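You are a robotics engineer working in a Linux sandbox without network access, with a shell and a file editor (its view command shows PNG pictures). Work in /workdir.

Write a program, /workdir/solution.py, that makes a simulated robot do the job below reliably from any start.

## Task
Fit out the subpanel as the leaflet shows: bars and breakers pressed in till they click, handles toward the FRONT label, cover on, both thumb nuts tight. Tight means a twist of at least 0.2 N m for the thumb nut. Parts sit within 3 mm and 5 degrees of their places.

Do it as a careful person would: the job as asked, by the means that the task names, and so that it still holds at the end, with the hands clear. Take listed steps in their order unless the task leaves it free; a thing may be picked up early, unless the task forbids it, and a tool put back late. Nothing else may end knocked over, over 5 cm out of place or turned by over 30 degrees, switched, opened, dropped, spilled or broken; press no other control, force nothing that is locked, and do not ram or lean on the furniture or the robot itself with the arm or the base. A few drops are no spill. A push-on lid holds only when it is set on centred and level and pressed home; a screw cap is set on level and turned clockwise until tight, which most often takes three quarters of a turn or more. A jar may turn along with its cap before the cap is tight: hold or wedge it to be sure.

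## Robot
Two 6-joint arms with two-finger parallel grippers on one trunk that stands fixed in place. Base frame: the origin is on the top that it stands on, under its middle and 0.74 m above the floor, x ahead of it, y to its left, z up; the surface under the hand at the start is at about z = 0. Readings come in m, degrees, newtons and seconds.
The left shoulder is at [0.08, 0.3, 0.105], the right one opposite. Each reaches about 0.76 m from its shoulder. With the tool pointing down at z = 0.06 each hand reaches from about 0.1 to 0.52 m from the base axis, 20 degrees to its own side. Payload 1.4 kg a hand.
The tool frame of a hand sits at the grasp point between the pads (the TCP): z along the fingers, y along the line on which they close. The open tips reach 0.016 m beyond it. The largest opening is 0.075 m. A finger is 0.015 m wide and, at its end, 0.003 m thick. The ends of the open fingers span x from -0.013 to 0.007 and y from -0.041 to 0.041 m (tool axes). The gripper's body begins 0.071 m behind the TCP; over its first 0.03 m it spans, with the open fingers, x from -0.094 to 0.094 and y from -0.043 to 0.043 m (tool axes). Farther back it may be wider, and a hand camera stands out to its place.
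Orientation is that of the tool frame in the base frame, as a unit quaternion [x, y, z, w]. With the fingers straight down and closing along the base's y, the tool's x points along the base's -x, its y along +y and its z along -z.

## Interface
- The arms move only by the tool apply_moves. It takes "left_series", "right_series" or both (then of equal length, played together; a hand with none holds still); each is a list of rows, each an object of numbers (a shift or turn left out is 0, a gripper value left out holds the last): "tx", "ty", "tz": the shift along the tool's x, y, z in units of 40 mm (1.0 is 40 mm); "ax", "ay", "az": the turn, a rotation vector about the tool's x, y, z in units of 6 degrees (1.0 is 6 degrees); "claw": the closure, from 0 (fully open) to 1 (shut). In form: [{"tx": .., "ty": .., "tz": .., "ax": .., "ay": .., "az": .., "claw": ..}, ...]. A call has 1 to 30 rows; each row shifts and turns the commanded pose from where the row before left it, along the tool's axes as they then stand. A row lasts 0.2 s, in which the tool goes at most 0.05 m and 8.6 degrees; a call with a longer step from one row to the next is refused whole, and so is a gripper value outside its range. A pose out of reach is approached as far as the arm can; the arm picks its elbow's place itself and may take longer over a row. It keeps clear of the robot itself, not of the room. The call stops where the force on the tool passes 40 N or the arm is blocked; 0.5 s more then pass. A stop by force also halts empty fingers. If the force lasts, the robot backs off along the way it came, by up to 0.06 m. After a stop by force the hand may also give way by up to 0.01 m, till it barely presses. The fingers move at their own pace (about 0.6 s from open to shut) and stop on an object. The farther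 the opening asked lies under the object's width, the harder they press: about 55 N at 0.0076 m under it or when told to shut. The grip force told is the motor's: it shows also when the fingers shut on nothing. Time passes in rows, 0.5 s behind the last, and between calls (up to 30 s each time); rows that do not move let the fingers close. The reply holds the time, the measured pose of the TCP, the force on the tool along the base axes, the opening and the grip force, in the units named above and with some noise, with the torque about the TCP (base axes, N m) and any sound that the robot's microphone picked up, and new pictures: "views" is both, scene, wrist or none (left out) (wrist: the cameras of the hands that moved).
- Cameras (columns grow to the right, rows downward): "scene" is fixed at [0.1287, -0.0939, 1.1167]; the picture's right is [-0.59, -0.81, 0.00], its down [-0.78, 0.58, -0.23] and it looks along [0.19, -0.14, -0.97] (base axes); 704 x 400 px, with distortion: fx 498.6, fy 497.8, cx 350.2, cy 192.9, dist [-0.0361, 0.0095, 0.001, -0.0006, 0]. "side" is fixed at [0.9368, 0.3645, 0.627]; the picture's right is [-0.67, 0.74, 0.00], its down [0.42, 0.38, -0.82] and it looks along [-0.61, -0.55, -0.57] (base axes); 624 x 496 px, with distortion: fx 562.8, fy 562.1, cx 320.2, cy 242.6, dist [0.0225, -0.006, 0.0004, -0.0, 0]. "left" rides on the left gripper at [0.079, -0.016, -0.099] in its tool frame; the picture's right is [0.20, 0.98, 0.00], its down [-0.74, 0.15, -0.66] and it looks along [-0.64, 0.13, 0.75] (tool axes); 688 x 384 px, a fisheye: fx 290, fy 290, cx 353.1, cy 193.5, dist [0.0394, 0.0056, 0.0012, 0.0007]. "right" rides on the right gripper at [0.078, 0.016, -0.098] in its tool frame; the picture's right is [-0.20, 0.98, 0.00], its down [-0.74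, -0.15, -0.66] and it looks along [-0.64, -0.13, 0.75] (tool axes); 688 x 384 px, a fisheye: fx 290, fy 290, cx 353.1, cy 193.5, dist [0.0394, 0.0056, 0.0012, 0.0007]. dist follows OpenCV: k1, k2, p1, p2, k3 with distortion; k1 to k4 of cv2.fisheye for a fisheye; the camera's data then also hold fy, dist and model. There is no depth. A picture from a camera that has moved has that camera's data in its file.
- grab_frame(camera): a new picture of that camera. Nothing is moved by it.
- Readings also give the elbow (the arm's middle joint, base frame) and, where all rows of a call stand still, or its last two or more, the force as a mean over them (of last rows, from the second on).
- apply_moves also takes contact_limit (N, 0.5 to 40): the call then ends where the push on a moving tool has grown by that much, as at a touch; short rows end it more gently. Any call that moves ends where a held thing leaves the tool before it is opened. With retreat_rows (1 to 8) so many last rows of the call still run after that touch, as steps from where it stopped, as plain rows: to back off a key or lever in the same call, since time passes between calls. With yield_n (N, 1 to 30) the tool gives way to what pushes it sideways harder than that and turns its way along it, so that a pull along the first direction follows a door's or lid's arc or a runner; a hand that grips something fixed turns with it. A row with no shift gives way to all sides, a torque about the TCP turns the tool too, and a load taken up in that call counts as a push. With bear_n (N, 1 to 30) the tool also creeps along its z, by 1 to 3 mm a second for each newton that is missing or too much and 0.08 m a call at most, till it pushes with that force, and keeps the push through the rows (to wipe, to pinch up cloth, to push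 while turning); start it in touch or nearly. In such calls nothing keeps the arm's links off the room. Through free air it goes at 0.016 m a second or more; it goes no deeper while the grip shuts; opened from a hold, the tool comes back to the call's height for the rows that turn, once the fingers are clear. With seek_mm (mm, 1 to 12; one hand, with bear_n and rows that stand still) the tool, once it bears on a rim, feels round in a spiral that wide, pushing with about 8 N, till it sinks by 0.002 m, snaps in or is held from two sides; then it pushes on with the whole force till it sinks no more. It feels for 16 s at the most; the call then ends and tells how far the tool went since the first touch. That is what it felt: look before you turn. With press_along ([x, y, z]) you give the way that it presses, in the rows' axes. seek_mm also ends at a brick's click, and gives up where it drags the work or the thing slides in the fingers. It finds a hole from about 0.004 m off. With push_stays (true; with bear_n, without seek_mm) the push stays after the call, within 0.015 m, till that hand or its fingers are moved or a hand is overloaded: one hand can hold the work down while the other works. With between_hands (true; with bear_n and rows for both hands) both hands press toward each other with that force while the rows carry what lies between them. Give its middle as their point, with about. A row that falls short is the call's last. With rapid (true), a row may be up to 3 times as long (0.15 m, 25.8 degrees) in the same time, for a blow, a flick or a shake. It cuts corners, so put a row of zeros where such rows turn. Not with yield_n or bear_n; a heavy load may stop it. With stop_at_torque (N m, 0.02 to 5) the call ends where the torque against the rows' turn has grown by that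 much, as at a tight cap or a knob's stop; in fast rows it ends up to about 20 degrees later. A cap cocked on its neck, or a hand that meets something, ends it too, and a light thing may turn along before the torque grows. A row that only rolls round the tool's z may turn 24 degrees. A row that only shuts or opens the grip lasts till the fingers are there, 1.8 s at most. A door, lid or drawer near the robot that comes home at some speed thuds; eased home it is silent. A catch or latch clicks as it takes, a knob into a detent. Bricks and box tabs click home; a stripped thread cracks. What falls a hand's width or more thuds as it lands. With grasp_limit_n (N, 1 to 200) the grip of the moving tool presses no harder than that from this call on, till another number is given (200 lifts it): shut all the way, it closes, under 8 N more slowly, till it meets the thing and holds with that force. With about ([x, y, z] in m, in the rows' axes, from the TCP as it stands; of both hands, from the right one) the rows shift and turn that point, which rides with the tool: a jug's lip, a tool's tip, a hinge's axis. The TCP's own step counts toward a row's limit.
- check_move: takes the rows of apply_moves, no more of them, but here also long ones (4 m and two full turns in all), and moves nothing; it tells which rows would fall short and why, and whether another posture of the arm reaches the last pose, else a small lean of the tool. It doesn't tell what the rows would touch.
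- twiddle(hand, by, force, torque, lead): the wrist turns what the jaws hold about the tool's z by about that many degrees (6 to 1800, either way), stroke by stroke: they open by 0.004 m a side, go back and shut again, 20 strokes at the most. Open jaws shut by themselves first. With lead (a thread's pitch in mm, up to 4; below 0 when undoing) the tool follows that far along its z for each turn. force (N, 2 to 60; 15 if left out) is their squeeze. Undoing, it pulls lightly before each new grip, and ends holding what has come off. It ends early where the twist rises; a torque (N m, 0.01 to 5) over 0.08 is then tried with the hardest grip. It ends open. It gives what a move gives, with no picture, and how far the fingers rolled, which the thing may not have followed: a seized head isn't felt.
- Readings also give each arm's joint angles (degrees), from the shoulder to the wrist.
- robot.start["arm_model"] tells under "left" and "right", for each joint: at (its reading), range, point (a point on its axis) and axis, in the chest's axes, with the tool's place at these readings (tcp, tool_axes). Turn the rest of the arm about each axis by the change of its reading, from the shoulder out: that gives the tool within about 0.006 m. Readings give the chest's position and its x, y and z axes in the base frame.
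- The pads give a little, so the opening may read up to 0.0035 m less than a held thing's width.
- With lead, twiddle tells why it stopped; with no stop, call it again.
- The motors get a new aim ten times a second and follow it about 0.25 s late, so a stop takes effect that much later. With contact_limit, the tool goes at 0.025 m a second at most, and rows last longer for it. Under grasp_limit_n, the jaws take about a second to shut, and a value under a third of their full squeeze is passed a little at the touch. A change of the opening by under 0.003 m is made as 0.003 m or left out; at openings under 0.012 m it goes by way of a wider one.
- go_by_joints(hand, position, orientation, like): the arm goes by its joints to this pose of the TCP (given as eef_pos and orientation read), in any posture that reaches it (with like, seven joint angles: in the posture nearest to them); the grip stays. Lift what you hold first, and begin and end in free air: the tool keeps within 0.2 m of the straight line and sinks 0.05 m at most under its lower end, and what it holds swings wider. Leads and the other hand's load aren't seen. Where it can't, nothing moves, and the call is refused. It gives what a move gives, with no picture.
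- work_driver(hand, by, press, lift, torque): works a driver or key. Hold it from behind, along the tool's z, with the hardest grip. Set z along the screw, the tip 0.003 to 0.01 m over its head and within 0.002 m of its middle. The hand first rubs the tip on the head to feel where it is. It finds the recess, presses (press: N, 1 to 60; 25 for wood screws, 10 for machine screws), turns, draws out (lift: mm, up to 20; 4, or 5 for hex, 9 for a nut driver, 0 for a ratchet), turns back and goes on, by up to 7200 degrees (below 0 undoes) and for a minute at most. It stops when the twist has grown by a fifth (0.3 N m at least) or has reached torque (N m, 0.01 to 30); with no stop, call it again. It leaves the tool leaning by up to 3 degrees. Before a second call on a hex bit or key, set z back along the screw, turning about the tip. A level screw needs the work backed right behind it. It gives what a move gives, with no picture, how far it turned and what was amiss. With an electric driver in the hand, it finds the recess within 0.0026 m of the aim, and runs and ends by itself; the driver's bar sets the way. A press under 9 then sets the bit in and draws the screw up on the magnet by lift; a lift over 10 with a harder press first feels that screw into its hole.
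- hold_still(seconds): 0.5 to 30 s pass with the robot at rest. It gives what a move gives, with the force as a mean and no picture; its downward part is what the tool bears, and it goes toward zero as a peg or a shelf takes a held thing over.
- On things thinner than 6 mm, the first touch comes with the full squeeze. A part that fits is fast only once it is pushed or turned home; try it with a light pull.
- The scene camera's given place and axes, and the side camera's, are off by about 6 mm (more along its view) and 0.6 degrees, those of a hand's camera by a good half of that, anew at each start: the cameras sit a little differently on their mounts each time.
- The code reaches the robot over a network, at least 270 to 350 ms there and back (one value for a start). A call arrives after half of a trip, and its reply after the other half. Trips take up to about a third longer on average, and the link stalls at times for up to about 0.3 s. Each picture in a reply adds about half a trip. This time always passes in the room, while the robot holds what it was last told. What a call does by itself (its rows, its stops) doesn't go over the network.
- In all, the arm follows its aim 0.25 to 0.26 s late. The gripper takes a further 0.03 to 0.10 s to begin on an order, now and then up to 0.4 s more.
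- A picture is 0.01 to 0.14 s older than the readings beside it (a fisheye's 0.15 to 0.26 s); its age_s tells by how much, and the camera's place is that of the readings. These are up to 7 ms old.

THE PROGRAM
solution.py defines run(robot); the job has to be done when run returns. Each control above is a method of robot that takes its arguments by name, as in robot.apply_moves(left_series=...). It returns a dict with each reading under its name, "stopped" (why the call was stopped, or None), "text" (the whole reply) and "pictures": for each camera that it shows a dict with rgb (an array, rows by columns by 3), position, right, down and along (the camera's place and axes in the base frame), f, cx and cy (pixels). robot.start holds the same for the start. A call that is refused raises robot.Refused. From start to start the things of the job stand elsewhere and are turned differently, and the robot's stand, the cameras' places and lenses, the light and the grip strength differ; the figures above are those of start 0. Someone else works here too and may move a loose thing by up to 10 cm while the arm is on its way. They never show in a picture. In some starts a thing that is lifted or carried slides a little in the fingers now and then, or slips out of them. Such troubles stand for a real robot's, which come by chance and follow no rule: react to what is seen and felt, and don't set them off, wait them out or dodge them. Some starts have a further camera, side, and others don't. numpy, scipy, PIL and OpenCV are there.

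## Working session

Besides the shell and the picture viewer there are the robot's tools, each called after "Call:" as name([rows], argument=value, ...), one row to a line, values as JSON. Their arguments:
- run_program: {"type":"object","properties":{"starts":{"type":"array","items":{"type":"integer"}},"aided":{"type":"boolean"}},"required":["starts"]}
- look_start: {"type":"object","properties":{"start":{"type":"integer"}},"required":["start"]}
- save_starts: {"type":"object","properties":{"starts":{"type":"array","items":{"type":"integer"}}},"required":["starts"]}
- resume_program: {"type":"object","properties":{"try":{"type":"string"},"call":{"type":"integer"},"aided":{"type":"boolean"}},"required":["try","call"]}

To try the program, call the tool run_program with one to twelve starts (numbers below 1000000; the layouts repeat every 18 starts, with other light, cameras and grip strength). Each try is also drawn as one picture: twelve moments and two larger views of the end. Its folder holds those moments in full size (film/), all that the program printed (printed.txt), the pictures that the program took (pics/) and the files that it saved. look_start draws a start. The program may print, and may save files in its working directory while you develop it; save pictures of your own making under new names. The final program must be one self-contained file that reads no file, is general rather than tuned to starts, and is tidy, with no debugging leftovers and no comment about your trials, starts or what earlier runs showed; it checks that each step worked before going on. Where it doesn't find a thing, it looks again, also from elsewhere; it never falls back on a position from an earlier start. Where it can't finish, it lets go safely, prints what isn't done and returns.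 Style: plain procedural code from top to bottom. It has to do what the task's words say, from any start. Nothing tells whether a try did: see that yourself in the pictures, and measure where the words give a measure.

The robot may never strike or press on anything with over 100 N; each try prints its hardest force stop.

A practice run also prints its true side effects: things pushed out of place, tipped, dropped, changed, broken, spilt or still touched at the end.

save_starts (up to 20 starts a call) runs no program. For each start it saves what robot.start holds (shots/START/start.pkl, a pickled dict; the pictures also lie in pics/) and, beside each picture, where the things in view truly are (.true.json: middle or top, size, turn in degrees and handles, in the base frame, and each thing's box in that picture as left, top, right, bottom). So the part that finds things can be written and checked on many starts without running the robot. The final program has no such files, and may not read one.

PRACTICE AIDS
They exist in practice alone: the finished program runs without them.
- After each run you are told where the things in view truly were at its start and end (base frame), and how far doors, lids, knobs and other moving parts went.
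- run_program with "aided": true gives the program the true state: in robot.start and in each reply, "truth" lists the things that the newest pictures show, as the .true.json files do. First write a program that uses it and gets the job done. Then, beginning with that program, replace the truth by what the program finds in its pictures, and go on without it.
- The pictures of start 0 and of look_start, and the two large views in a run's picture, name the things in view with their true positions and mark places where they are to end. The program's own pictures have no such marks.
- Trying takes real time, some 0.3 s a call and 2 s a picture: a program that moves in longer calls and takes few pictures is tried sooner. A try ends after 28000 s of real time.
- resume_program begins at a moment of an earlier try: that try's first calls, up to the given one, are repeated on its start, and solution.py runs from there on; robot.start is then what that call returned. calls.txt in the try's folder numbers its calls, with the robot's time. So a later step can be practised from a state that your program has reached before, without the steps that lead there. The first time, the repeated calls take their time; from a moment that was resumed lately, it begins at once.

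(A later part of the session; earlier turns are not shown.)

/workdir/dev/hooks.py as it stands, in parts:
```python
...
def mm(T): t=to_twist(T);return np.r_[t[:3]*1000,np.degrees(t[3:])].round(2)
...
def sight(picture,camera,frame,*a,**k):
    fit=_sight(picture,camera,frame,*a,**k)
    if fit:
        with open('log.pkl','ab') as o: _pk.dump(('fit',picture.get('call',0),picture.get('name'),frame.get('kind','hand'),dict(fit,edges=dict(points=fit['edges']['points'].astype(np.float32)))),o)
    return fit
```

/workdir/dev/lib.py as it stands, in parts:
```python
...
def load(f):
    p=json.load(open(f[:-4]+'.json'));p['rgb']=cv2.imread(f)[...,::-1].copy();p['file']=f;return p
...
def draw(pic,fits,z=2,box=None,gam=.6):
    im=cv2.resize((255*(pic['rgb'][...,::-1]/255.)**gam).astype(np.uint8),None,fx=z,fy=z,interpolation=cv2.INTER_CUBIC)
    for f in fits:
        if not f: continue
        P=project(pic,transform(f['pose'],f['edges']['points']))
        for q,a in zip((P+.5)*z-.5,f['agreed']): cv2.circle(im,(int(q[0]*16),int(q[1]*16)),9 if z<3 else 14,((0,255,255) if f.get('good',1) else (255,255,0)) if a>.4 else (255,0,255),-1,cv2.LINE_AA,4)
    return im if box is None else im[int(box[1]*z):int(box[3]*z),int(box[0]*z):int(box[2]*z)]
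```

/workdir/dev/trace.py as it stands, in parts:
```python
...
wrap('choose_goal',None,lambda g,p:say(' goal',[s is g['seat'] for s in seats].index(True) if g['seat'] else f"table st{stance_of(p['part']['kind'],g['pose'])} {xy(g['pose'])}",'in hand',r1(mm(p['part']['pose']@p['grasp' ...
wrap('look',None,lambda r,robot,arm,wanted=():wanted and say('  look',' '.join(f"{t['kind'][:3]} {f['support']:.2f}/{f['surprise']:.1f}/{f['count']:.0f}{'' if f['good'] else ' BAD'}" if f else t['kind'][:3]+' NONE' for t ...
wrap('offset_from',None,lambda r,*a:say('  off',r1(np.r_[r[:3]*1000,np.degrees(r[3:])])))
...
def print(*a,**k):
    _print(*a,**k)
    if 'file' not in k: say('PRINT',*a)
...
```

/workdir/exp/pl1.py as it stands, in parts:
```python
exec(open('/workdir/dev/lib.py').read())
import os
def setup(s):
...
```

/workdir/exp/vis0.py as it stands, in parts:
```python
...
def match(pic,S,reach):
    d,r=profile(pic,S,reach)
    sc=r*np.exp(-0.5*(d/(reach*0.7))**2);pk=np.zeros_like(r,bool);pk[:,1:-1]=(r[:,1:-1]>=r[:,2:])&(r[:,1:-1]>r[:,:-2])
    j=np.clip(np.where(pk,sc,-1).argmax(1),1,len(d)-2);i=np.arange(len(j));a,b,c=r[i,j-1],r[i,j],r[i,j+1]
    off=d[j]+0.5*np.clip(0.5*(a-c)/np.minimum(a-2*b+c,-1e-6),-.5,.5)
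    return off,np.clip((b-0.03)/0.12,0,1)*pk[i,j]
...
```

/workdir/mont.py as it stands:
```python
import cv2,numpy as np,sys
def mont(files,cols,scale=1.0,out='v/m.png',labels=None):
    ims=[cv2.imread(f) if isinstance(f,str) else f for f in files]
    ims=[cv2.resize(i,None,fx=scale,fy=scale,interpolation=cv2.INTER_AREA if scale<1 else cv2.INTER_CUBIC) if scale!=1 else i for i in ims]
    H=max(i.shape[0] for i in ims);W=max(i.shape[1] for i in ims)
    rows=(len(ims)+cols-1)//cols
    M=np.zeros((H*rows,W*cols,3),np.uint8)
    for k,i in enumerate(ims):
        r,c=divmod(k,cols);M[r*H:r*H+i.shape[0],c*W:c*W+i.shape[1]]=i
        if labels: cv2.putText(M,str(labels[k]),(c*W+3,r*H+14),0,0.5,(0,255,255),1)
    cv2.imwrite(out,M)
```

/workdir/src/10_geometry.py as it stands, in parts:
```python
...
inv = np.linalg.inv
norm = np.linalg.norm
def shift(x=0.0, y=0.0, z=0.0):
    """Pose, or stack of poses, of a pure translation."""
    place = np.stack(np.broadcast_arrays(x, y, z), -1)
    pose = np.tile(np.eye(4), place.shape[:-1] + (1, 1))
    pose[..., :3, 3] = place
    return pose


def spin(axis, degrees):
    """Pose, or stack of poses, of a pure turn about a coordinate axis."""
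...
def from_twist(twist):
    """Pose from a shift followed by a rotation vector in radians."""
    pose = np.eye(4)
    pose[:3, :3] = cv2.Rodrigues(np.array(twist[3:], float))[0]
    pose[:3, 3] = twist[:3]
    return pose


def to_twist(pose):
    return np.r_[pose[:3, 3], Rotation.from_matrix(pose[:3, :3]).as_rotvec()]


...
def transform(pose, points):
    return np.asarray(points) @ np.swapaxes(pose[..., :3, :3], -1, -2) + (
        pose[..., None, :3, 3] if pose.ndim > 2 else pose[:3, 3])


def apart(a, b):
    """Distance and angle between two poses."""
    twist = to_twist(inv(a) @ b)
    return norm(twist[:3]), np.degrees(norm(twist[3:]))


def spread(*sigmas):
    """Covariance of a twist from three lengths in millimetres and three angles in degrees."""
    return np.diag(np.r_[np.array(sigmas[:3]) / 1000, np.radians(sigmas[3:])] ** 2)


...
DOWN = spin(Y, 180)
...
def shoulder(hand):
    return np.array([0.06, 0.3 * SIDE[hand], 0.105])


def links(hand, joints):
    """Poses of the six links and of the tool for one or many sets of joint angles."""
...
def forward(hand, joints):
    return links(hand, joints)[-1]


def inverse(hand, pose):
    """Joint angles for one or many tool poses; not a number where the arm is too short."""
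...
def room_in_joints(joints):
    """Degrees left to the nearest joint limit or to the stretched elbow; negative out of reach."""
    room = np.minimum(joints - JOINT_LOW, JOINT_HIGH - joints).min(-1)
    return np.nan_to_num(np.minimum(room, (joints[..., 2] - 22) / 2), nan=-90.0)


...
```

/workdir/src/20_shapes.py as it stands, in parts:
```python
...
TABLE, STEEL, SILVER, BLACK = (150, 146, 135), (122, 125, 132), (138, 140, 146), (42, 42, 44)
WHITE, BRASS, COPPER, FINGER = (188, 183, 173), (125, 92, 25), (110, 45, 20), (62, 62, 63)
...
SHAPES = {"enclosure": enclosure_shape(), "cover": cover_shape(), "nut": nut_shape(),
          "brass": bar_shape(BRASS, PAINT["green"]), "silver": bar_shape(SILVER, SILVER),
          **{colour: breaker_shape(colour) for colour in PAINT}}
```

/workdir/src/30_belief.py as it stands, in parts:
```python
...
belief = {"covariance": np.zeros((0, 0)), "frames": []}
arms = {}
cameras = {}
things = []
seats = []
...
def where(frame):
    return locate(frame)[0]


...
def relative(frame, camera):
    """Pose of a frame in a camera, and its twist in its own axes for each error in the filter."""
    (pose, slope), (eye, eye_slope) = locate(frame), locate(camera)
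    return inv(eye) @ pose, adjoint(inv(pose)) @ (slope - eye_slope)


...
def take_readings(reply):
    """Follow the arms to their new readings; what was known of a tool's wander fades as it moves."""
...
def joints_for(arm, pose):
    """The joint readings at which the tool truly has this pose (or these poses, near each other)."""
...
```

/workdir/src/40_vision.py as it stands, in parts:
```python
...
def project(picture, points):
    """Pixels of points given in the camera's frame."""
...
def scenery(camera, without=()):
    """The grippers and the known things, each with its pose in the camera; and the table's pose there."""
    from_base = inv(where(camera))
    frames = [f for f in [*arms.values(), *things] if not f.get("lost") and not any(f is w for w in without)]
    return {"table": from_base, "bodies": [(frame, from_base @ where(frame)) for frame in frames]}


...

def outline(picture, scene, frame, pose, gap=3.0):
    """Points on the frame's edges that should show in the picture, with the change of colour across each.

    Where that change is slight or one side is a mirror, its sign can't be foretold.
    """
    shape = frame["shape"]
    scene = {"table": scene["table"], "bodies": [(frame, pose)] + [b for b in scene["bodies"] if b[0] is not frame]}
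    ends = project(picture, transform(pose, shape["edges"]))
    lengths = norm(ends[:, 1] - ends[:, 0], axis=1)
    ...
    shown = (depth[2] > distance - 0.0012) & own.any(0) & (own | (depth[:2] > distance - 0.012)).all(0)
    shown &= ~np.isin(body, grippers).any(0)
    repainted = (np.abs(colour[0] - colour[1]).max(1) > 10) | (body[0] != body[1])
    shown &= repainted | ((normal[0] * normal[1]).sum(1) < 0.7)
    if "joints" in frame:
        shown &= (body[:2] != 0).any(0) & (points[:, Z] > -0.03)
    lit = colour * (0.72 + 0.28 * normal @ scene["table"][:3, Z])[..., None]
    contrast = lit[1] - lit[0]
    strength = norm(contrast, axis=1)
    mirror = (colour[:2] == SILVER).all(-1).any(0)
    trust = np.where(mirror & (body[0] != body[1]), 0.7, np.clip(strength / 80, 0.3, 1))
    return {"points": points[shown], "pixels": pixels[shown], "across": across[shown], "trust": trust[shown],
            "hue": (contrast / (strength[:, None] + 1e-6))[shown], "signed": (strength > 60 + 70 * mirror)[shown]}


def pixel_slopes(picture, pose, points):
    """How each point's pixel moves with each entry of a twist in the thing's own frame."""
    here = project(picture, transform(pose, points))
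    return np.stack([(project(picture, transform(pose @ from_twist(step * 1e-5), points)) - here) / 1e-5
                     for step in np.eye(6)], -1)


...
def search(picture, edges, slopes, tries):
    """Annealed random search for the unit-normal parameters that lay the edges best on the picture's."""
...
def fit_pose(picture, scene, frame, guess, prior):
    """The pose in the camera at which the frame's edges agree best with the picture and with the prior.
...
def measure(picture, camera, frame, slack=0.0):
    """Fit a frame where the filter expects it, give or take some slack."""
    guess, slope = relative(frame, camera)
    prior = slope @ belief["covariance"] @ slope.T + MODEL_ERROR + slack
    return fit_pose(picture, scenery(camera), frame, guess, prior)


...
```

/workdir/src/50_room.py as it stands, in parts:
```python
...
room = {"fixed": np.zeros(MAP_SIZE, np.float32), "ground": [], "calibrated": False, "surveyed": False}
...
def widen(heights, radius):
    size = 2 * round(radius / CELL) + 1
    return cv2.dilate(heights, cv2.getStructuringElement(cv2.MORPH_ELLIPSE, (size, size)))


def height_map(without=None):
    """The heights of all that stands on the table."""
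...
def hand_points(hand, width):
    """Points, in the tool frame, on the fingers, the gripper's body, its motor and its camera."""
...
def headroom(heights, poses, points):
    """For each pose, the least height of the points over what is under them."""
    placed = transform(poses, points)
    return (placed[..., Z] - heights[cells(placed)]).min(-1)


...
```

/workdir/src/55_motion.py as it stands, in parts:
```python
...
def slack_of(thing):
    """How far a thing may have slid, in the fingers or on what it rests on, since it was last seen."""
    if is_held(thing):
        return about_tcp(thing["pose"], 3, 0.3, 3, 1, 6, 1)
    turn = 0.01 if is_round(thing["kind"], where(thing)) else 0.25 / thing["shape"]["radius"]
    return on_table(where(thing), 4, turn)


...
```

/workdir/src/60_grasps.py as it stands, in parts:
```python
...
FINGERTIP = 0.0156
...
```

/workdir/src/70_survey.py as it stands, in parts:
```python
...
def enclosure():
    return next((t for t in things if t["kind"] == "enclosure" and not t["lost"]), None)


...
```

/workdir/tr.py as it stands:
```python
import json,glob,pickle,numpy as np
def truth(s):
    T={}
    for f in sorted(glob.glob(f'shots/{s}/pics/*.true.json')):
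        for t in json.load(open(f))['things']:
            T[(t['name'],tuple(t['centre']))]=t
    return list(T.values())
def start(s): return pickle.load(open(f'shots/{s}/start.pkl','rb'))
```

```bash
cd /workdir; cat > exp/self1.py <<'EOF'
exec(open('/workdir/dev/lib.py').read())
import re,collections
D=pickle.load(open('runs/021_start16/D.pkl','rb'));S=shoulder('right')
print(collections.Counter(re.sub(r'[\d.]+','#',l)[:200] for d in D for l in d['text'].splitlines() if not re.match(r'(left|right|chest|t)[a-z_ ]*: [\[\d-]',l)))
print(collections.Counter(re.sub(r'.*\(row \d+: ([^;]*);.*',r'\1',d['check']) for d in D))
for d in D[:70:2]+D[1:24:2]:
    T=forward('right',d['q']);m=re.search(r'row (\d+)',d['check']);P=d['P'][-30:];pts=transform(T,hand_points('right',.012));r=norm(pts[:,:2]-S[:2],axis=1)
    print(d['q'].round(),'tcp',(norm(T[:2,3]-S[:2])*1000).round(),(T[2,3]*1000).round(),'miss',round(d['miss'][0]*1000),'chk',m and (norm(P[int(m[1])-1][:2,3]-S[:2])*1000).round(),'F',np.round(d['F']))
EOF
python exp/self1.py
```

```text
Counter({"right joints allow a turn about the tool's z of: [#, -#]": 51, "right hand out of reach, approached as far as the arm can: row # (row #: the arm would meet the robot's body; short by # m and # degrees)": 42, "right joints allow a turn about the tool's z of: [#, #]": 19, 'right hand out of reach, approached as far as the arm can: row # (row #: joint # at its end (# is at the shoulder); short by # m and # degrees)': 3})
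Counter({"the arm would meet the robot's body": 42, 'every row is in reach': 25, 'joint 6 at its end (1 is at the shoulder)': 3})
[-18. -43. 138.  85.   0.  91.] tcp 101.0 96.0 miss 15 chk 94.0 F [1. 1. 0.]
[ 24. -35. 138.  79.  -2. -42.] tcp 88.0 88.0 miss 40 chk 87.0 F [0. 0. 1.]
[  1. -23. 134.  72.  -5.  66.] tcp 142.0 76.0 miss 23 chk None F [1. 1. 1.]
[-10. -36. 137.  81.  -8.  63.] tcp 91.0 88.0 miss 28 chk 94.0 F [0. 0. 1.]
[-26. -23. 133.  69.   4. -65.] tcp 154.0 76.0 miss 21 chk None F [ 1. -1.  1.]
[-11. -22. 131.  72.  -5.  -3.] tcp 123.0 87.0 miss 73 chk 116.0 F [ 0. -1.  1.]
[  6. -30. 144.  70.   8.  38.] tcp 100.0 58.0 miss 51 chk 98.0 F [ 0.  0. -0.]
[  4. -39. 134.  82. -10.  57.] tcp 94.0 104.0 miss 20 chk None F [0. 0. 1.]
[-24. -39. 139.  79.  12. -66.] tcp 95.0 83.0 miss 45 chk 87.0 F [ 0. -1.  1.]
[-30. -41. 141.  81.   7.  59.] tcp 92.0 88.0 miss 18 chk 87.0 F [1. 1. 1.]
[ 19. -23. 131.  67.  -4.  30.] tcp 152.0 87.0 miss 13 chk None F [1. 1. 1.]
[ 23. -36. 139.  73.   4.   7.] tcp 91.0 80.0 miss 42 chk 79.0 F [2. 1. 1.]
[ -1. -18. 133.  67.  13.  20.] tcp 146.0 78.0 miss 14 chk None F [1. 0. 0.]
[-41. -34. 137.  73.  -6.  90.] tcp 146.0 86.0 miss 11 chk None F [ 2. -0.  1.]
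[ 16. -27. 137.  70.  -9. -38.] tcp 127.0 79.0 miss 15 chk None F [2. 0. 1.]
[-33. -39. 141.  74.  -7.  17.] tcp 83.0 74.0 miss 33 chk 65.0 F [ 0. -0. -0.]
[ -7. -24. 135.  71.   6.  78.] tcp 159.0 80.0 miss 17 chk None F [-0.  1.  1.]
[ 21. -27. 135.  70.  -0. -77.] tcp 158.0 82.0 miss 17 chk None F [ 1. -1.  1.]
[-34. -30. 134.  75.   6.   3.] tcp 102.0 93.0 miss 52 chk 94.0 F [ 0.  0. -0.]
[ 33. -43. 140.  82.   8. -87.] tcp 95.0 81.0 miss 19 chk 87.0 F [ 1. -1.  2.]
[  9. -36. 139.  75.  -2. -84.] tcp 129.0 83.0 miss 15 chk None F [0. 0. 1.]
[ 42. -38. 136.  78.   6. -40.] tcp 89.0 92.0 miss 40 chk 88.0 F [ 2. -1.  1.]
[  5. -18. 128.  66.  -4.  18.] tcp 163.0 85.0 miss 16 chk None F [ 0. -1. -0.]
[ 20. -31. 132.  75.   2. -16.] tcp 110.0 100.0 miss 61 chk 96.0 F [1. 0. 0.]
[  9. -18. 133.  69. -14. -49.] tcp 161.0 84.0 miss 13 chk None F [ 2. -0.  1.]
[-18. -32. 137.  71.  -1.  55.] tcp 126.0 80.0 miss 16 chk None F [0. 1. 0.]
[  7. -31. 140.  76.   9.  35.] tcp 94.0 79.0 miss 45 chk 79.0 F [1. 1. 0.]
[ 52. -40. 140.  83.  -2. -88.] tcp 103.0 87.0 miss 21 chk 101.0 F [ 1. -1.  1.]
[-12. -30. 134.  72.  10. -57.] tcp 133.0 86.0 miss 15 chk None F [ 0. -0.  1.]
[ 52. -21. 134.  68. -10. -14.] tcp 134.0 78.0 miss 16 chk 132.0 F [1. 1. 1.]
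[  4. -22. 133.  67. -10. -28.] tcp 146.0 82.0 miss 12 chk None F [1. 0. 1.]
[ 48. -30. 132.  76. -12.   9.] tcp 105.0 100.0 miss 56 chk 96.0 F [ 0. -0.  1.]
[ 59. -19. 132.  68. -13. -51.] tcp 166.0 86.0 miss 17 chk None F [ 1.  0. -0.]
[-10. -22. 132.  68.   8.  45.] tcp 156.0 87.0 miss 15 chk None F [1. 1. 1.]
[  0. -29. 130.  78. -12.  -6.] tcp 112.0 110.0 miss 63 chk 96.0 F [1. 0. 0.]
[  2. -47. 147.  66. -17. -28.] tcp 118.0 71.0 miss 57 chk 117.0 F [ 1. -0.  2.]
[ 60. -44. 144.  72. -16.  27.] tcp 88.0 69.0 miss 40 chk 85.0 F [ 0. -0.  0.]
[-21. -50. 141.  46.  -2.   7.] tcp 195.0 125.0 miss 104 chk 189.0 F [ 1. -1.  1.]
[ -11.  -52.  144.   80.   18. -110.] tcp 108.0 78.0 miss 24 chk 101.0 F [1. 0. 1.]
[  3. -61. 152.  64.   5.  94.] tcp 149.0 75.0 miss 33 chk 143.0 F [-0.  0.  1.]
[ 51. -11. 133.  67. -27.  -8.] tcp 151.0 74.0 miss 35 chk 143.0 F [ 0.  1. -0.]
[ 66. -39. 144.  69. -10. -70.] tcp 131.0 72.0 miss 19 chk None F [2. 0. 1.]
[-20. -51. 148.  63. -26.  82.] tcp 146.0 71.0 miss 17 chk None F [ 1. -1.  0.]
[-16. -20. 134.  68. -14. -14.] tcp 136.0 79.0 miss 91 chk 132.0 F [ 1. -1.  0.]
[ 63. -46. 150.  73. -45. 117.] tcp 147.0 71.0 miss 15 chk 137.0 F [ 1. -0. -0.]
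[ 69. -49. 147.  84. -54. 100.] tcp 132.0 98.0 miss 15 chk None F [ 2. -1.  1.]
[ 41. -59. 145.  47. -15. -24.] tcp 186.0 133.0 miss 81 chk 182.0 F [1. 0. 1.]
```

```bash
cd /workdir; cat > exp/self2.py <<'EOF'
exec(open('/workdir/dev/lib.py').read())
import re
from scipy.optimize import least_squares
D=pickle.load(open('runs/021_start16/D.pkl','rb'));S=shoulder('right');B=[];OK=[]
for d in D:
    P=d['P'][-30:];m=re.search(r'\(row (\d+): the arm would meet.*short by ([\d.]+)',d['check'])
    if m:
        k=int(m[1])-1;st=apart(P[k-1],P[k])[0];f=np.clip(1-float(m[2])/st,0,1);B.append(P[k-1]@from_twist(to_twist(inv(P[k-1])@P[k])*f));OK.append(P[k-3])
    elif 'every' in d['check']: OK.append(P[-1])
B=np.array(B);OK=np.array(OK)
for T in sorted(B,key=lambda T:inverse('right',T)[5]):
    L=[(inv(T)@[*S[:2],z,1])[:3]*1000 for z in (.06,.105)];print(inverse('right',T).round(),L[0].round(),L[1].round())
EOF
python exp/self2.py
```

```text
[ -10.  -51.  138.   85.   20. -111.] [-14. 114.  19.] [-26. 103. -23.]
[ 41. -41. 134.  86.   2. -95.] [-46.  98.  50.] [-47.  97.   5.]
[ 29. -43. 136.  86.  11. -89.] [-3. 94. 40.] [-12.  93.  -4.]
[-51. -42. 139.  80.  24. -77.] [56. 86.  9.] [ 38.  88. -32.]
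[-20. -37. 134.  82.  12. -62.] [46. 81. 39.] [38. 85. -5.]
[-39. -62. 147.  66.  27. -60.] [ 82.  94. -48.] [ 55.  84. -83.]
[-22. -61. 143.  71.  22. -56.] [ 83.  86. -23.] [ 59.  77. -60.]
[ 35. -34. 131.  83.   7. -43.] [65. 68. 52.] [61. 71.  7.]
[ 24. -35. 137.  79.  -3. -42.] [35. 84. 32.] [ 37.  83. -13.]
[ 55. -29. 150.  76. -37. -32.] [-38. 116. -41.] [-12. 101. -75.]
[  1. -47. 147.  66. -18. -28.] [ 55. 103. -33.] [ 52.  86. -74.]
[ 37. -53. 139.  50.  -9. -24.] [158. 105. -72.] [ 132.   88. -104.]
[ 18. -39. 134.  59.  24. -20.] [183.  23. -39.] [159.  32. -75.]
[ 15. -29. 127.  81.   4. -18.] [99. 30. 57.] [98. 33. 12.]
[ 50. -20. 129.  73.  -7. -15.] [118.  68.  35.] [120.  63. -10.]
[  3. -32. 128.  73.  32. -13.] [163. -59.   1.] [149. -39. -36.]
[-15. -19. 129.  74. -14. -13.] [107.  86.  32.] [112.  76. -12.]
[ -2. -26. 128.  82. -10.  -7.] [86. 56. 56.] [90. 49. 12.]
[ 52. -14. 129.  73. -26.  -7.] [110. 107.  16.] [119.  89. -24.]
[-11. -24. 127.  78.  -4.  -3.] [118.  24.  51.] [119.  21.   6.]
[  8. -41. 129.  63.  -6.   0.] [188.  15. -13.] [166.  11. -52.]
[ 63. -22. 129.  67. -38.   1.] [163. 108. -24.] [157.  80. -59.]
[-37. -28. 129.  81.   8.   1.] [ 94. -33.  52.] [ 96. -27.   7.]
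[ 44. -28. 128.  81.  -8.   7.] [101.  14.  55.] [101.   8.  11.]
[ 23. -31. 134.  79.   6.   7.] [ 78. -38.  39.] [ 80. -33.  -6.]
[-21. -49. 137.  49.   0.   8.] [195. -35. -75.] [ 165.  -30. -108.]
[  8. -50. 133.  80.   8.   9.] [ 91. -48.  34.] [ 79. -41.  -9.]
[-34. -36. 137.  80.  -6.  16.] [ 71. -12.  30.] [ 70. -17. -15.]
[ 59. -44. 142.  73. -17.  26.] [ 94. -11.  -4.] [ 82. -19. -47.]
[  1. -30. 136.  83.  11.  31.] [ 19. -85.  37.] [ 30. -81.  -6.]
[-36. -29. 139.  80.  17.  34.] [   3. -103.   22.] [ 17. -97. -20.]
[-25. -40. 134.  81.  -1.  34.] [ 61. -67.  38.] [ 57. -65.  -6.]
[-42. -48. 152.  70.  39.  36.] [ -14. -130.  -59.] [  -2. -104.  -94.]
[  8. -29. 138.  75.   7.  39.] [ 39. -97.  19.] [ 45. -94. -26.]
[-49. -56. 139.  84.  20.  44.] [ -17. -118.   14.] [ -14. -100.  -27.]
[ 38. -53. 136.  84. -24.  49.] [ 91. -30.  18.] [ 70. -34. -21.]
[-51. -39. 140.  78.   1.  59.] [ 10. -96.  22.] [ 10. -95. -23.]
[-27. -37. 135.  86.   6.  61.] [-18. -91.  47.] [-13. -91.   2.]
[ -9. -37. 132.  83.  -7.  63.] [ 32. -92.  48.] [ 27. -94.   3.]
[-46. -63. 142.  79.  22.  65.] [ -54. -131.   -8.] [ -47. -109.  -46.]
[-19. -44. 138.  85.   1.  91.] [-47. -86.  36.] [-46. -86.  -9.]
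[  4. -60. 147.  68.   6.  95.] [ -71. -132.  -30.] [ -65. -114.  -70.]
```

```bash
cd /workdir; python - <<'EOF'
s=open('exp/self2.py').read();s=s[:s.index('for T in sorted')]+'''
pts=hand_points('right',.012)
def seg(P,a,b):
    t=np.clip((P-a)@(b-a)/((b-a)@(b-a)),0,1);d=norm(P-a-t[:,None]*(b-a),axis=1);i=d.argmin();return round(d[i]*1000),round(t[i],2),(pts[i]*1000).round().astype(int).tolist()
for T in sorted(B,key=lambda T:inverse('right',T)[5])[::1]:
    q=inverse('right',T);c=links('right',q);P=transform(T,pts)
    print(q.round()[[1,2,3,4,5]],seg(P,c[1][:3,3],c[2][:3,3]),seg(P,S*(1,1,0),S)[:1])
print(sorted(seg(transform(T,pts),*[c[:3,3] for c in links('right',inverse('right',T))[1:3]])[0] for T in OK))
'''
open('exp/self2.py','w').write(s)
EOF
python exp/self2.py
```

```text
[ -51.  138.   85.   20. -111.] (63, np.float64(0.07), [-30, 45, -71]) (76,)
[-41. 134.  86.   2. -95.] (65, np.float64(0.0), [-40, 19, -24]) (83,)
[-43. 136.  86.  11. -89.] (58, np.float64(0.0), [-9, 19, -24]) (77,)
[-42. 139.  80.  24. -77.] (49, np.float64(0.06), [12, 45, -71]) (64,)
[-37. 134.  82.  12. -62.] (57, np.float64(0.0), [6, 19, -24]) (76,)
[-62. 147.  66.  27. -60.] (42, np.float64(0.0), [66, 31, -88]) (55,)
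[-61. 143.  71.  22. -56.] (46, np.float64(0.01), [12, 45, -71]) (54,)
[-34. 131.  83.   7. -43.] (61, np.float64(0.0), [6, 11, 3]) (81,)
[-35. 137.  79.  -3. -42.] (54, np.float64(0.0), [7, 23, -35]) (71,)
[-29. 150.  76. -37. -32.] (44, np.float64(0.0), [-30, 45, -71]) (57,)
[-47. 147.  66. -18. -28.] (40, np.float64(0.0), [12, 45, -71]) (57,)
[-53. 139.  50.  -9. -24.] (56, np.float64(0.0), [98, 31, -88]) (68,)
[-39. 134.  59.  24. -20.] (47, np.float64(0.07), [98, 31, -88]) (62,)
[-29. 127.  81.   4. -18.] (32, np.float64(0.37), [98, 31, -88]) (94,)
[-20. 129.  73.  -7. -15.] (42, np.float64(0.27), [98, 31, -88]) (87,)
[-32. 128.  73.  32. -13.] (48, np.float64(0.24), [98, 1, -88]) (83,)
[-19. 129.  74. -14. -13.] (42, np.float64(0.28), [98, 31, -88]) (90,)
[-26. 128.  82. -10.  -7.] (28, np.float64(0.38), [98, 31, -88]) (92,)
[-14. 129.  73. -26.  -7.] (43, np.float64(0.27), [98, 31, -88]) (89,)
[-24. 127.  78.  -4.  -3.] (42, np.float64(0.32), [98, 31, -88]) (97,)
[-41. 129.  63.  -6.   0.] (59, np.float64(0.14), [98, 1, -88]) (77,)
[-22. 129.  67. -38.   1.] (56, np.float64(0.17), [98, 31, -88]) (82,)
[-28. 129.  81.   8.   1.] (33, np.float64(0.36), [98, 1, -88]) (91,)
[-28. 128.  81.  -8.   7.] (33, np.float64(0.36), [98, 1, -88]) (94,)
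[-31. 134.  79.   6.   7.] (33, np.float64(0.34), [98, 1, -88]) (76,)
[-49. 137.  49.   0.   8.] (60, np.float64(0.0), [98, 1, -88]) (75,)
[-50. 133.  80.   8.   9.] (40, np.float64(0.35), [98, 1, -88]) (77,)
[-36. 137.  80.  -6.  16.] (34, np.float64(0.31), [98, 1, -88]) (64,)
[-44. 142.  73. -17.  26.] (34, np.float64(0.12), [66, 1, -88]) (49,)
[-30. 136.  83.  11.  31.] (52, np.float64(0.16), [12, -45, -71]) (69,)
[-29. 139.  80.  17.  34.] (52, np.float64(0.13), [12, -45, -71]) (72,)
[-40. 134.  81.  -1.  34.] (52, np.float64(0.0), [6, -19, -24]) (71,)
[-48. 152.  70.  39.  36.] (54, np.float64(0.0), [-9, -45, -71]) (64,)
[-29. 138.  75.   7.  39.] (57, np.float64(0.07), [12, -45, -71]) (74,)
[-56. 139.  84.  20.  44.] (58, np.float64(0.13), [-9, -45, -71]) (70,)
[-53. 136.  84. -24.  49.] (53, np.float64(0.0), [6, -15, -14]) (66,)
[-39. 140.  78.   1.  59.] (54, np.float64(0.09), [12, -45, -71]) (69,)
[-37. 135.  86.   6.  61.] (60, np.float64(0.0), [-25, -19, -24]) (77,)
[-37. 132.  83.  -7.  63.] (65, np.float64(0.0), [6, -19, -24]) (82,)
[-63. 142.  79.  22.  65.] (58, np.float64(0.01), [-52, -45, -71]) (69,)
[-44. 138.  85.   1.  91.] (49, np.float64(0.0), [-40, -19, -24]) (68,)
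[-60. 147.  68.   6.  95.] (52, np.float64(0.0), [-73, -45, -71]) (69,)
[33, 36, 38, 41, 43, 43, 45, 50, 51, 53, 53, 55, 56, 56, 56, 57, 58, 58, 59, 61, 62, 63, 63, 65, 65, 65, 66, 67, 67, 68, 68, 68, 68, 69, 70, 70, 70, 71, 71, 72, 72, 72, 73, 74, 74, 75, 75, 76, 77, 78, 79, 80, 81, 81, 84, 85, 86, 87, 94, 95, 100, 102, 102, 104, 105, 106, 108]
```

```bash
cd /workdir; cat > exp/self3.py <<'EOF'
__name__='x';exec(open('/workdir/exp/pl1.py').read())
def selfgap(h,q,pts):
    c=links(h,q);P=transform(c[-1],pts);a,b=c[1][:3,3],c[2][:3,3]
    t=np.clip((P-a)@(b-a)/((b-a)@(b-a)),0,1);return norm(P-a-t[:,None]*(b-a),axis=1).min()
for s in (15,1,4):
  setup(s);E=where(enclosure());q=seats[0];H=widen(height_map(),.003);print('layout',s)
  for h,a in arms.items():
    for flip in (0,180):
      for tilt in (-30,-20,-10,0,10,20,30):
       for off in (0,-.016):
        T=E@q['pose']@shift(off,0,.009)@spin(Y,tilt)@spin(Z,flip)@DOWN@shift(z=.004-FINGERTIP);j=joints_for(a,T);pts=hand_points(h,.018)
        if room_in_joints(j)>0:
            g=selfgap(h,joints_for(a,shift(z=-.015)@T),pts)
            if g>(.05 if s==15 else .062) : print(h,flip,tilt,off,'room',room_in_joints(j).round(),j.round(),'self',round(g*1000),'head',(headroom(H,T[None],pts[pts[:,2]<-.02])*1000).round())
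EOF
python exp/self3.py
```

```text
layout 15
left 0 -30 0 room 9.0 [-80.  56.  40.  53.  -6.   8.] self 243 head [15.]
left 0 -30 -0.016 room 15.0 [-80.  50.  52.  48.  -6.   8.] self 248 head [15.]
layout 1
right 0 -30 -0.016 room 1.0 [ 24. -24. 142.  77. -27. 117.] self 62 head [15.]
right 0 10 0 room 21.0 [-34. -23. 143.  67.   8.  56.] self 63 head [15.]
right 0 10 -0.016 room 21.0 [-28. -26. 144.  67.   9.  61.] self 62 head [15.]
right 0 20 0 room 21.0 [-42. -14. 141.  67.  15.  47.] self 66 head [7.]
right 0 20 -0.016 room 21.0 [-37. -17. 143.  67.  16.  51.] self 63 head [7.]
right 0 30 0 room 19.0 [-48.  -5. 139.  69.  19.  39.] self 71 head [-2.]
right 0 30 -0.016 room 20.0 [-44.  -8. 142.  68.  21.  42.] self 66 head [-2.]
right 180 -30 0 room 20.0 [ 43.  -8. 143.  68. -21. -43.] self 65 head [-2.]
right 180 -30 -0.016 room 19.0 [ 47.  -5. 140.  69. -20. -39.] self 69 head [-2.]
right 180 -20 0 room 21.0 [ 36. -18. 144.  67. -16. -52.] self 63 head [7.]
right 180 -20 -0.016 room 21.0 [ 41. -15. 142.  67. -15. -48.] self 65 head [7.]
right 180 -10 -0.016 room 21.0 [ 33. -24. 143.  67.  -8. -57.] self 63 head [15.]
layout 4
left 0 -30 0 room 12.0 [-76.  53.  46.  50.  -7.  10.] self 246 head [15.]
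left 0 -30 -0.016 room 17.0 [-75.  47.  56.  46.  -7.  11.] self 250 head [15.]
right 0 -20 0 room 2.0 [ 26. -25. 140.  74. -18. 116.] self 69 head [18.]
right 0 -10 0 room 16.0 [ 14. -30. 143.  70. -10. 102.] self 66 head [21.]
right 0 -10 -0.016 room 9.0 [ 20. -28. 142.  70.  -9. 109.] self 67 head [21.]
right 0 0 0 room 21.0 [  0. -31. 144.  67.   0.  88.] self 66 head [23.]
right 0 0 -0.016 room 21.0 [  7. -31. 144.  67.   0.  95.] self 65 head [23.]
right 0 10 0 room 22.0 [-12. -28. 146.  66.  10.  75.] self 66 head [15.]
right 0 10 -0.016 room 22.0 [ -6. -30. 146.  66.  10.  82.] self 66 head [15.]
right 0 20 0 room 22.0 [-23. -22. 146.  66.  18.  63.] self 68 head [7.]
right 0 20 -0.016 room 23.0 [-17. -25. 147.  65.  19.  70.] self 68 head [7.]
right 0 30 0 room 22.0 [-32. -13. 146.  66.  25.  53.] self 69 head [-2.]
right 0 30 -0.016 room 23.0 [-26. -16. 148.  65.  26.  58.] self 71 head [-2.]
right 180 -30 0 room 18.0 [ 54.   2. 133.  70. -18. -34.] self 84 head [-2.]
right 180 -30 -0.016 room 17.0 [ 56.   4. 130.  71. -17. -32.] self 84 head [-2.]
right 180 -20 0 room 21.0 [ 49.  -8. 136.  67. -13. -41.] self 83 head [7.]
right 180 -20 -0.016 room 21.0 [ 52.  -5. 134.  67. -12. -38.] self 89 head [7.]
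right 180 -10 0 room 23.0 [ 43. -17. 139.  65.  -7. -49.] self 76 head [15.]
right 180 -10 -0.016 room 23.0 [ 47. -14. 137.  65.  -7. -45.] self 83 head [15.]
right 180 0 0 room 24.0 [ 35. -24. 141.  64.   0. -57.] self 70 head [23.]
right 180 0 -0.016 room 25.0 [ 39. -22. 140.  63.   0. -53.] self 76 head [23.]
right 180 10 0 room 24.0 [ 24. -30. 143.  64.  10. -68.] self 67 head [21.]
right 180 10 -0.016 room 26.0 [ 30. -28. 142.  62.   9. -62.] self 71 head [21.]
right 180 20 0 room 22.0 [ 11. -32. 144.  66.  20. -80.] self 66 head [18.]
right 180 20 -0.016 room 25.0 [ 18. -32. 144.  63.  20. -73.] self 67 head [18.]
right 180 30 0 room 19.0 [ -3. -30. 144.  69.  30. -95.] self 66 head [15.]
right 180 30 -0.016 room 22.0 [  4. -31. 145.  66.  30. -87.] self 67 head [15.]
```

```bash
cd /workdir; cat > dev/lg.py <<'EOF'
exec(open('/workdir/dev/lib.py').read())
def rundir(n,s=None): return sorted(glob.glob(f'/workdir/runs/{int(n):03d}_start{"*" if s is None else s}'))[0]
def readlog(d,upto=1e9):
    L=[]
    with open(d+'/log.pkl','rb') as f:
        while True:
            try: L.append(pickle.load(f))
            except Exception: return L
            if L[-1][0]=='call' and L[-1][1]>upto: return L
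def picmap(d,L):
    F=sorted(glob.glob(d+'/pics/*.png'),key=lambda f:int(os.path.basename(f).split('_')[0]));M={0:{}};Q={}
    for f in F:
        n,cam=os.path.basename(f)[:-4].split('_')[:2]
        if int(n)==0: M[0][cam]=f
        else: Q.setdefault(cam,[]).append(f)
    for e in L:
        if e[0]=='call':
            for cam in e[4].get('cams',[]):
                if Q.get(cam): M.setdefault(e[1],{})[cam]=Q[cam].pop(0)
    return M
def view(specs,cols=2,z=1.1,box=None,out='v/m1.png',plain=False,on=None,r=70):
    """specs: list of (dir, calls); on='bra' crops round that kind's fit."""
    ims=[];lab=[]
    for d,calls in specs:
        L=readlog(d,max(calls));M=picmap(d,L)
        for c in calls:
            for cam,f in M.get(c,{}).items():
                E=[e for e in L if e[0]=='fit' and e[1]==c and e[2]==cam];p=load(f);b=box
                if on:
                    e=[e for e in E if e[3].startswith(on)];e=min(e,key=lambda e:norm(e[4]['pose'][:3,3])) if e else None
                    m=project(p,transform(e[4]['pose'],e[4]['edges']['points'].mean(0))) if e else np.array([344,200]);m=np.clip(m,(r*1.3,r),(688-r*1.3,384-r));b=(m[0]-r*1.3,m[1]-r,m[0]+r*1.3,m[1]+r)
                for pl in ((True,False) if plain=='both' else (plain,)):
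                    ims.append(draw(p,[] if pl else [e[4] for e in E],z,b));lab.append(f'{c} {cam[0]} '+' '.join(f"{e[3][:2]}{e[4]['support']:.2f}" for e in E))
    mont(ims,cols,1,out,lab)
if __name__=='__main__' and sys.argv[0].endswith('lg.py'):
    A=sys.argv[1:];specs=[]
    while A and '=' not in A[0]: specs.append((rundir(*A[0].split(':')),[int(x) for x in A[1].split(',')]));A=A[2:]
    view(specs,**eval('dict('+' '.join(A)+')'))
EOF
python dev/lg.py 18:15 62,63,79,87 18:4 103,109 "on='bra',z=2.4,r=70,cols=3"
```

```text
(no output)
```

View /workdir/v/m1.png

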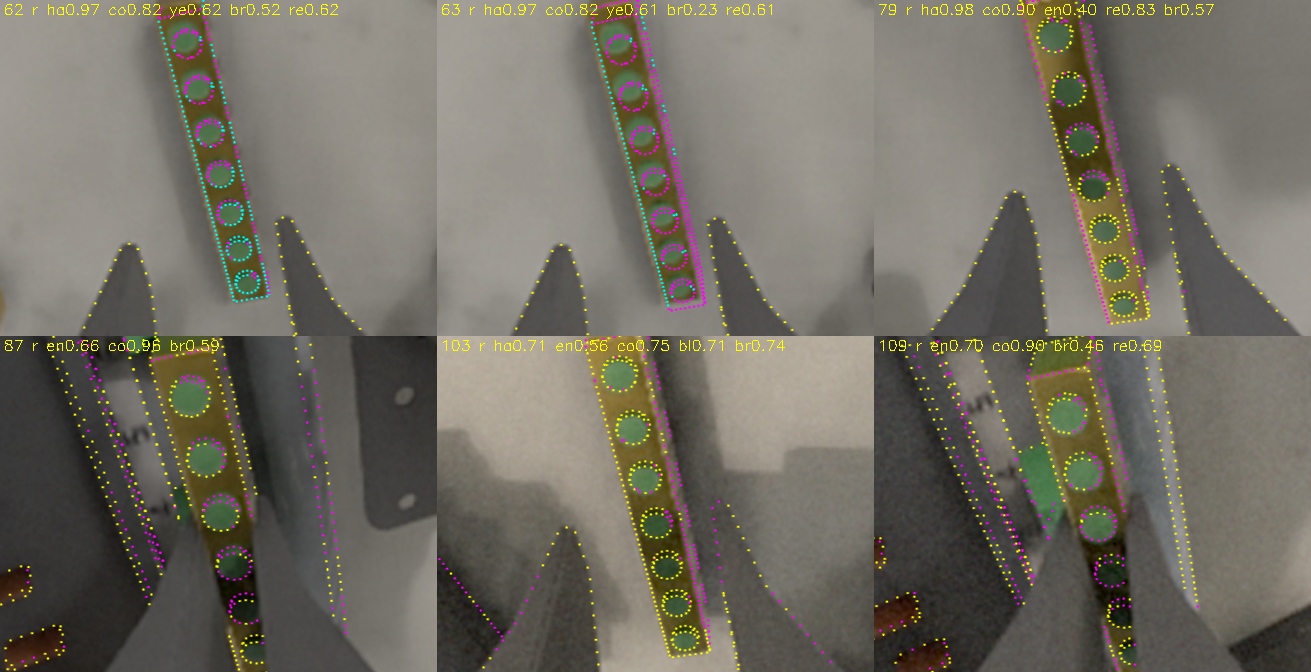

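```bash
cd /workdir; cat > dev/rp.py <<'EOF'
exec(open('/workdir/dev/lg.py').read().split("if __name__")[0])
import gzip
def restore(f):
    b,a,c,t,r,s,sh=pickle.load(gzip.open(f,'rb'));seats[:]=s;SHAPES['enclosure']=sh;belief.update(b);arms.update(a);cameras.update(c);things[:]=t;room.update(r);room['fixed']=room['fixed'].astype(np.float32)
class Run:
    def __init__(s,spec,upto=1e9): s.d=rundir(*spec.split(':'));s.L=readlog(s.d,upto);s.M=picmap(s.d,s.L);s.C={e[1]:e for e in s.L if e[0]=='call'}
    def goto(s,cp): restore(f'{s.d}/cp_{cp}.pkl');s.n=cp
    def upto(s,n):
        for k in range(s.n+1,n+1):
            if 'left_eef_pos' in s.C[k][4]: take_readings(s.C[k][4])
        s.n=n
        return next((load(f) for f in s.M.get(n,{}).values()),None)
def near(kind,xy=(0,0)): return min((t for t in things if t['kind']==kind),key=lambda t:norm(where(t)[:2,3]-xy))
def sig(f): return (np.sqrt(np.diag(f))*np.r_[[1000]*3,[57.3]*3]).round(2)
EOF
cat > exp/t1.py <<'EOF'
exec(open('/workdir/dev/rp.py').read())
R=Run('18:15',100);R.goto(59);p=R.upto(62);cam=cameras['right'];b=near('brass');sight(p,cam,arms['right'])
def rep(t,sl=0.):
    g=relative(t,cam)[0];f=measure(p,cam,t,sl)
    if f: print(t['kind'],round(f['support'],2),round(f['surprise'],1),round(f['count']),'move',mm(inv(g)@f['pose']),'prior',sig(f['prior']))
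    return f
F=[rep(b),rep(b,slack_of(b)+spread(2,2,2,1.5,1.5,1.5))]
for t in sorted(things,key=lambda t:-t['shape']['radius']/norm(relative(t,cam)[0][:3,3]))[:5]:
    f=rep(t)
    if f and t is not b: sight(p,cam,t);F.append(f)
F+=[rep(b),rep(b,slack_of(b)),rep(b,slack_of(b)+spread(2,2,2,1.5,1.5,1.5))]
mont([draw(p,F[1:-3],1.6)],1,1,'v/m1.png',[''])
EOF
OMP_NUM_THREADS=1 python exp/t1.py; grep found runs/018_start15/trace.txt | head -20 | tr '\n' ';'
```

```text
brass 0.53 1.3 775 move [-0.7   0.92  0.28  0.03  0.   -0.25] prior [1.16 1.17 0.99 0.25 0.25 0.3 ]
brass 0.66 2.8 752 move [-0.24 -0.41 -0.32 -4.17 -0.5  -0.25] prior [4.62 4.62 2.24 1.52 1.52 6.27]
cover 0.82 2.4 68 move [ 2.66  0.34 -0.19 -0.02 -0.12 -0.08] prior [1.16 1.58 1.27 0.23 0.23 0.27]
yellow 0.62 8.4 841 move [ 2.2  -1.72 -0.7  -0.13  0.87  0.32] prior [0.37 0.84 0.99 0.22 0.23 0.16]
brass 0.52 6.7 627 move [-0.14  0.96 -4.39 -0.05  0.11 -0.1 ] prior [0.26 0.87 0.89 0.24 0.24 0.18]
red 0.62 5.5 716 move [ 1.23 -2.07 -1.65  0.24  0.14  0.35] prior [0.32 0.87 0.99 0.23 0.24 0.18]
brass 0.25 2.6 764 move [-0.25 -0.45 -0.28  0.03 -0.11 -0.11] prior [0.23 0.28 0.35 0.18 0.2  0.17]
brass 0.54 1.4 755 move [-2.78 -0.87  0.4  -0.09 -0.09 -0.62] prior [4.01 4.01 0.38 0.2  0.22 6.08]
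brass 0.68 1.3 690 move [-3.18 -0.46  1.08  1.43  0.01 -0.29] prior [4.48 4.48 2.04 1.51 1.52 6.26]
[3] found enclosure 0 [ 212 -318] su 0.63 sc 1.10;[3] found cover 0 [ 401 -307] su 0.98 sc 0.96;[20] found silver 2 [ 399 -546] su 0.88 sc 0.80;[20] found nut 0 [ 458 -503] su 0.86 sc 0.83;[20] found green 0 [ 295 -544] su 0.80 sc 0.47;[22] found brass 0 [367 -56] su 0.85 sc 0.96;[22] found yellow 0 [242 -78] su 0.82 sc 0.60;[22] found red 0 [265 -16] su 0.83 sc 0.55;[24] found nut 0 [446 -18] su 0.96 sc 0.97;[24] found red 0 [340  40] su 0.92 sc 0.63;[26] found red 0 [ 171 -518] su 0.71 sc 0.56;[26] found blue 0 [ 192 -565] su 0.79 sc 0.38;[26] found blue 1 [ 262 -640] su 0.82 sc 0.59;[28] found blue 0 [141  76] su 0.88 sc 0.86;[28] found blue 0 [155 -19] su 0.81 sc 0.53;[28] found red 2 [143 -82] su 0.67 sc 0.77;[57] found yellow 0 [  72 -511] su 0.80 sc 0.44;[71] found brass 0 [368 -59] su 0.84 sc 0.71;[1183] found brass 0 [368 -52] su 0.85 sc 0.71;[1545] found brass 0 [379 -45] su 0.85 sc 0.79;
```

View /workdir/v/m1.png

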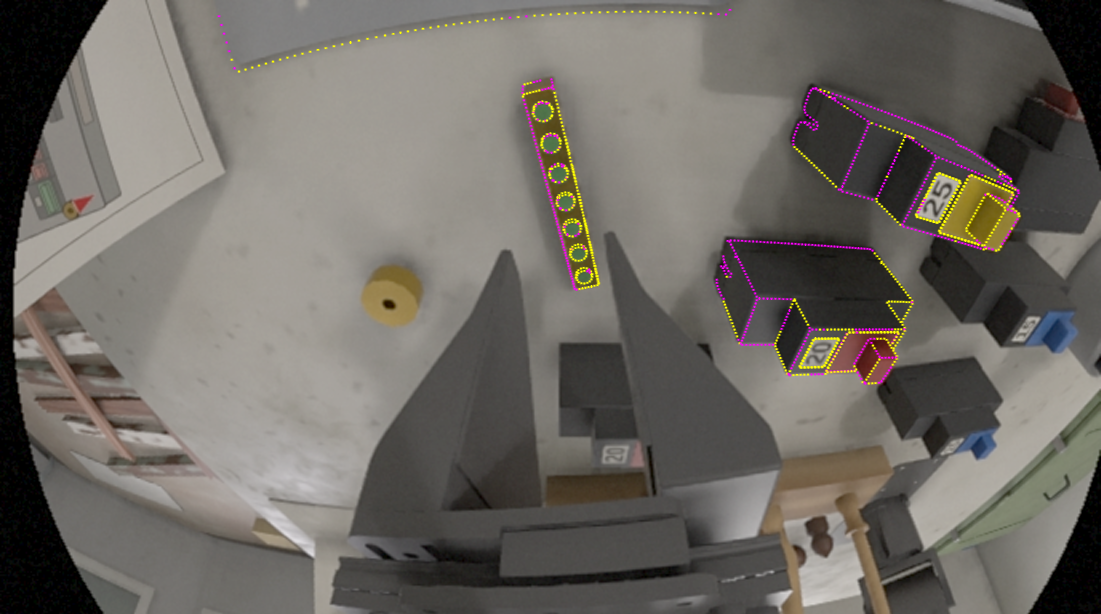

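```bash
cd /workdir; cat > dev/ed.py <<'EOF'
def sub(p,a,b):
    import glob
    p=glob.glob('/workdir/src/'+p+'*')[0] if '/' not in p else p;s=open(p).read();assert s.count(a)>=1,(p,a);open(p,'w').write(s.replace(a,b))
EOF
cat > exp/t1.py <<'EOF'
exec(open('/workdir/dev/rp.py').read())
import inspect as _i
src=open('/workdir/src/40_vision.py').read();a=src.index('def outline');b=src.index('def pixel_slopes');O=src[a:b]
V={'base':O,'mirror':O.replace('mirror = (colour[:2] == SILVER).all(-1).any(0)','mirror = ((colour[:2] == SILVER).all(-1) | (colour[:2] == BRASS).all(-1)).any(0)'),
 'chroma':O.replace('    strength = norm(contrast, axis=1)\n','    contrast -= 0.75 * contrast.mean(1, keepdims=True) * (colour[:2] == BRASS).all(-1).any(0)[:, None]\n    strength = norm(contrast, axis=1)\n')}
for spec,cp,calls in (('18:15',74,(77,79,83,85,87,89,101)),('18:4',99,(101,103,107,109,111,122,133)),('18:4',45,(48,50,55,57,63))):
    R=Run(spec,140);R.goto(cp);b=near('brass');out={k:[] for k in V}
    for c in calls:
        p=R.upto(c);cam=cameras['right'];e=[e[4] for e in R.L if e[0]=='fit' and e[1]==c and e[3]=='brass'][-1];sc=scenery(cam)
        for k,v in V.items():
            exec(v);f=fit_pose(p,sc,b,e['pose'],spread(1,1,1,.7,.7,.7));w=fit_pose(p,sc,b,e['pose']@shift(0,.02,0),spread(1,1,1,.7,.7,.7));out[k].append(f"{f['support']:.2f}({w['support'] if w else 0:.2f})")
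    for k in V: print(k.ljust(7),*out[k])
EOF
OMP_NUM_THREADS=1 python exp/t1.py
```

```text
base    0.60(0.00) 0.58(0.02) 0.61(0.01) 0.53(0.17) 0.58(0.11) 0.59(0.13) 0.46(0.13)
mirror  0.50(0.00) 0.44(0.05) 0.84(0.02) 0.75(0.26) 0.74(0.35) 0.74(0.34) 0.77(0.17)
chroma  0.74(0.00) 0.76(0.01) 0.70(0.00) 0.65(0.10) 0.67(0.13) 0.67(0.13) 0.62(0.09)
base    0.62(0.02) 0.74(0.06) 0.73(0.04) 0.46(0.22) 0.51(0.18) 0.56(0.14) 0.60(0.12)
mirror  0.51(0.04) 0.60(0.10) 0.70(0.16) 0.71(0.38) 0.69(0.38) 0.69(0.30) 0.78(0.32)
chroma  0.84(0.00) 0.90(0.04) 0.71(0.03) 0.56(0.13) 0.65(0.13) 0.62(0.10) 0.69(0.07)
base    0.89(0.32) 0.85(0.41) 0.93(0.22) 0.81(0.29) 0.60(0.27)
mirror  0.92(0.43) 0.83(0.41) 0.93(0.30) 0.81(0.34) 0.68(0.26)
chroma  0.93(0.49) 0.88(0.28) 0.95(0.49) 0.76(0.40) 0.75(0.36)
```

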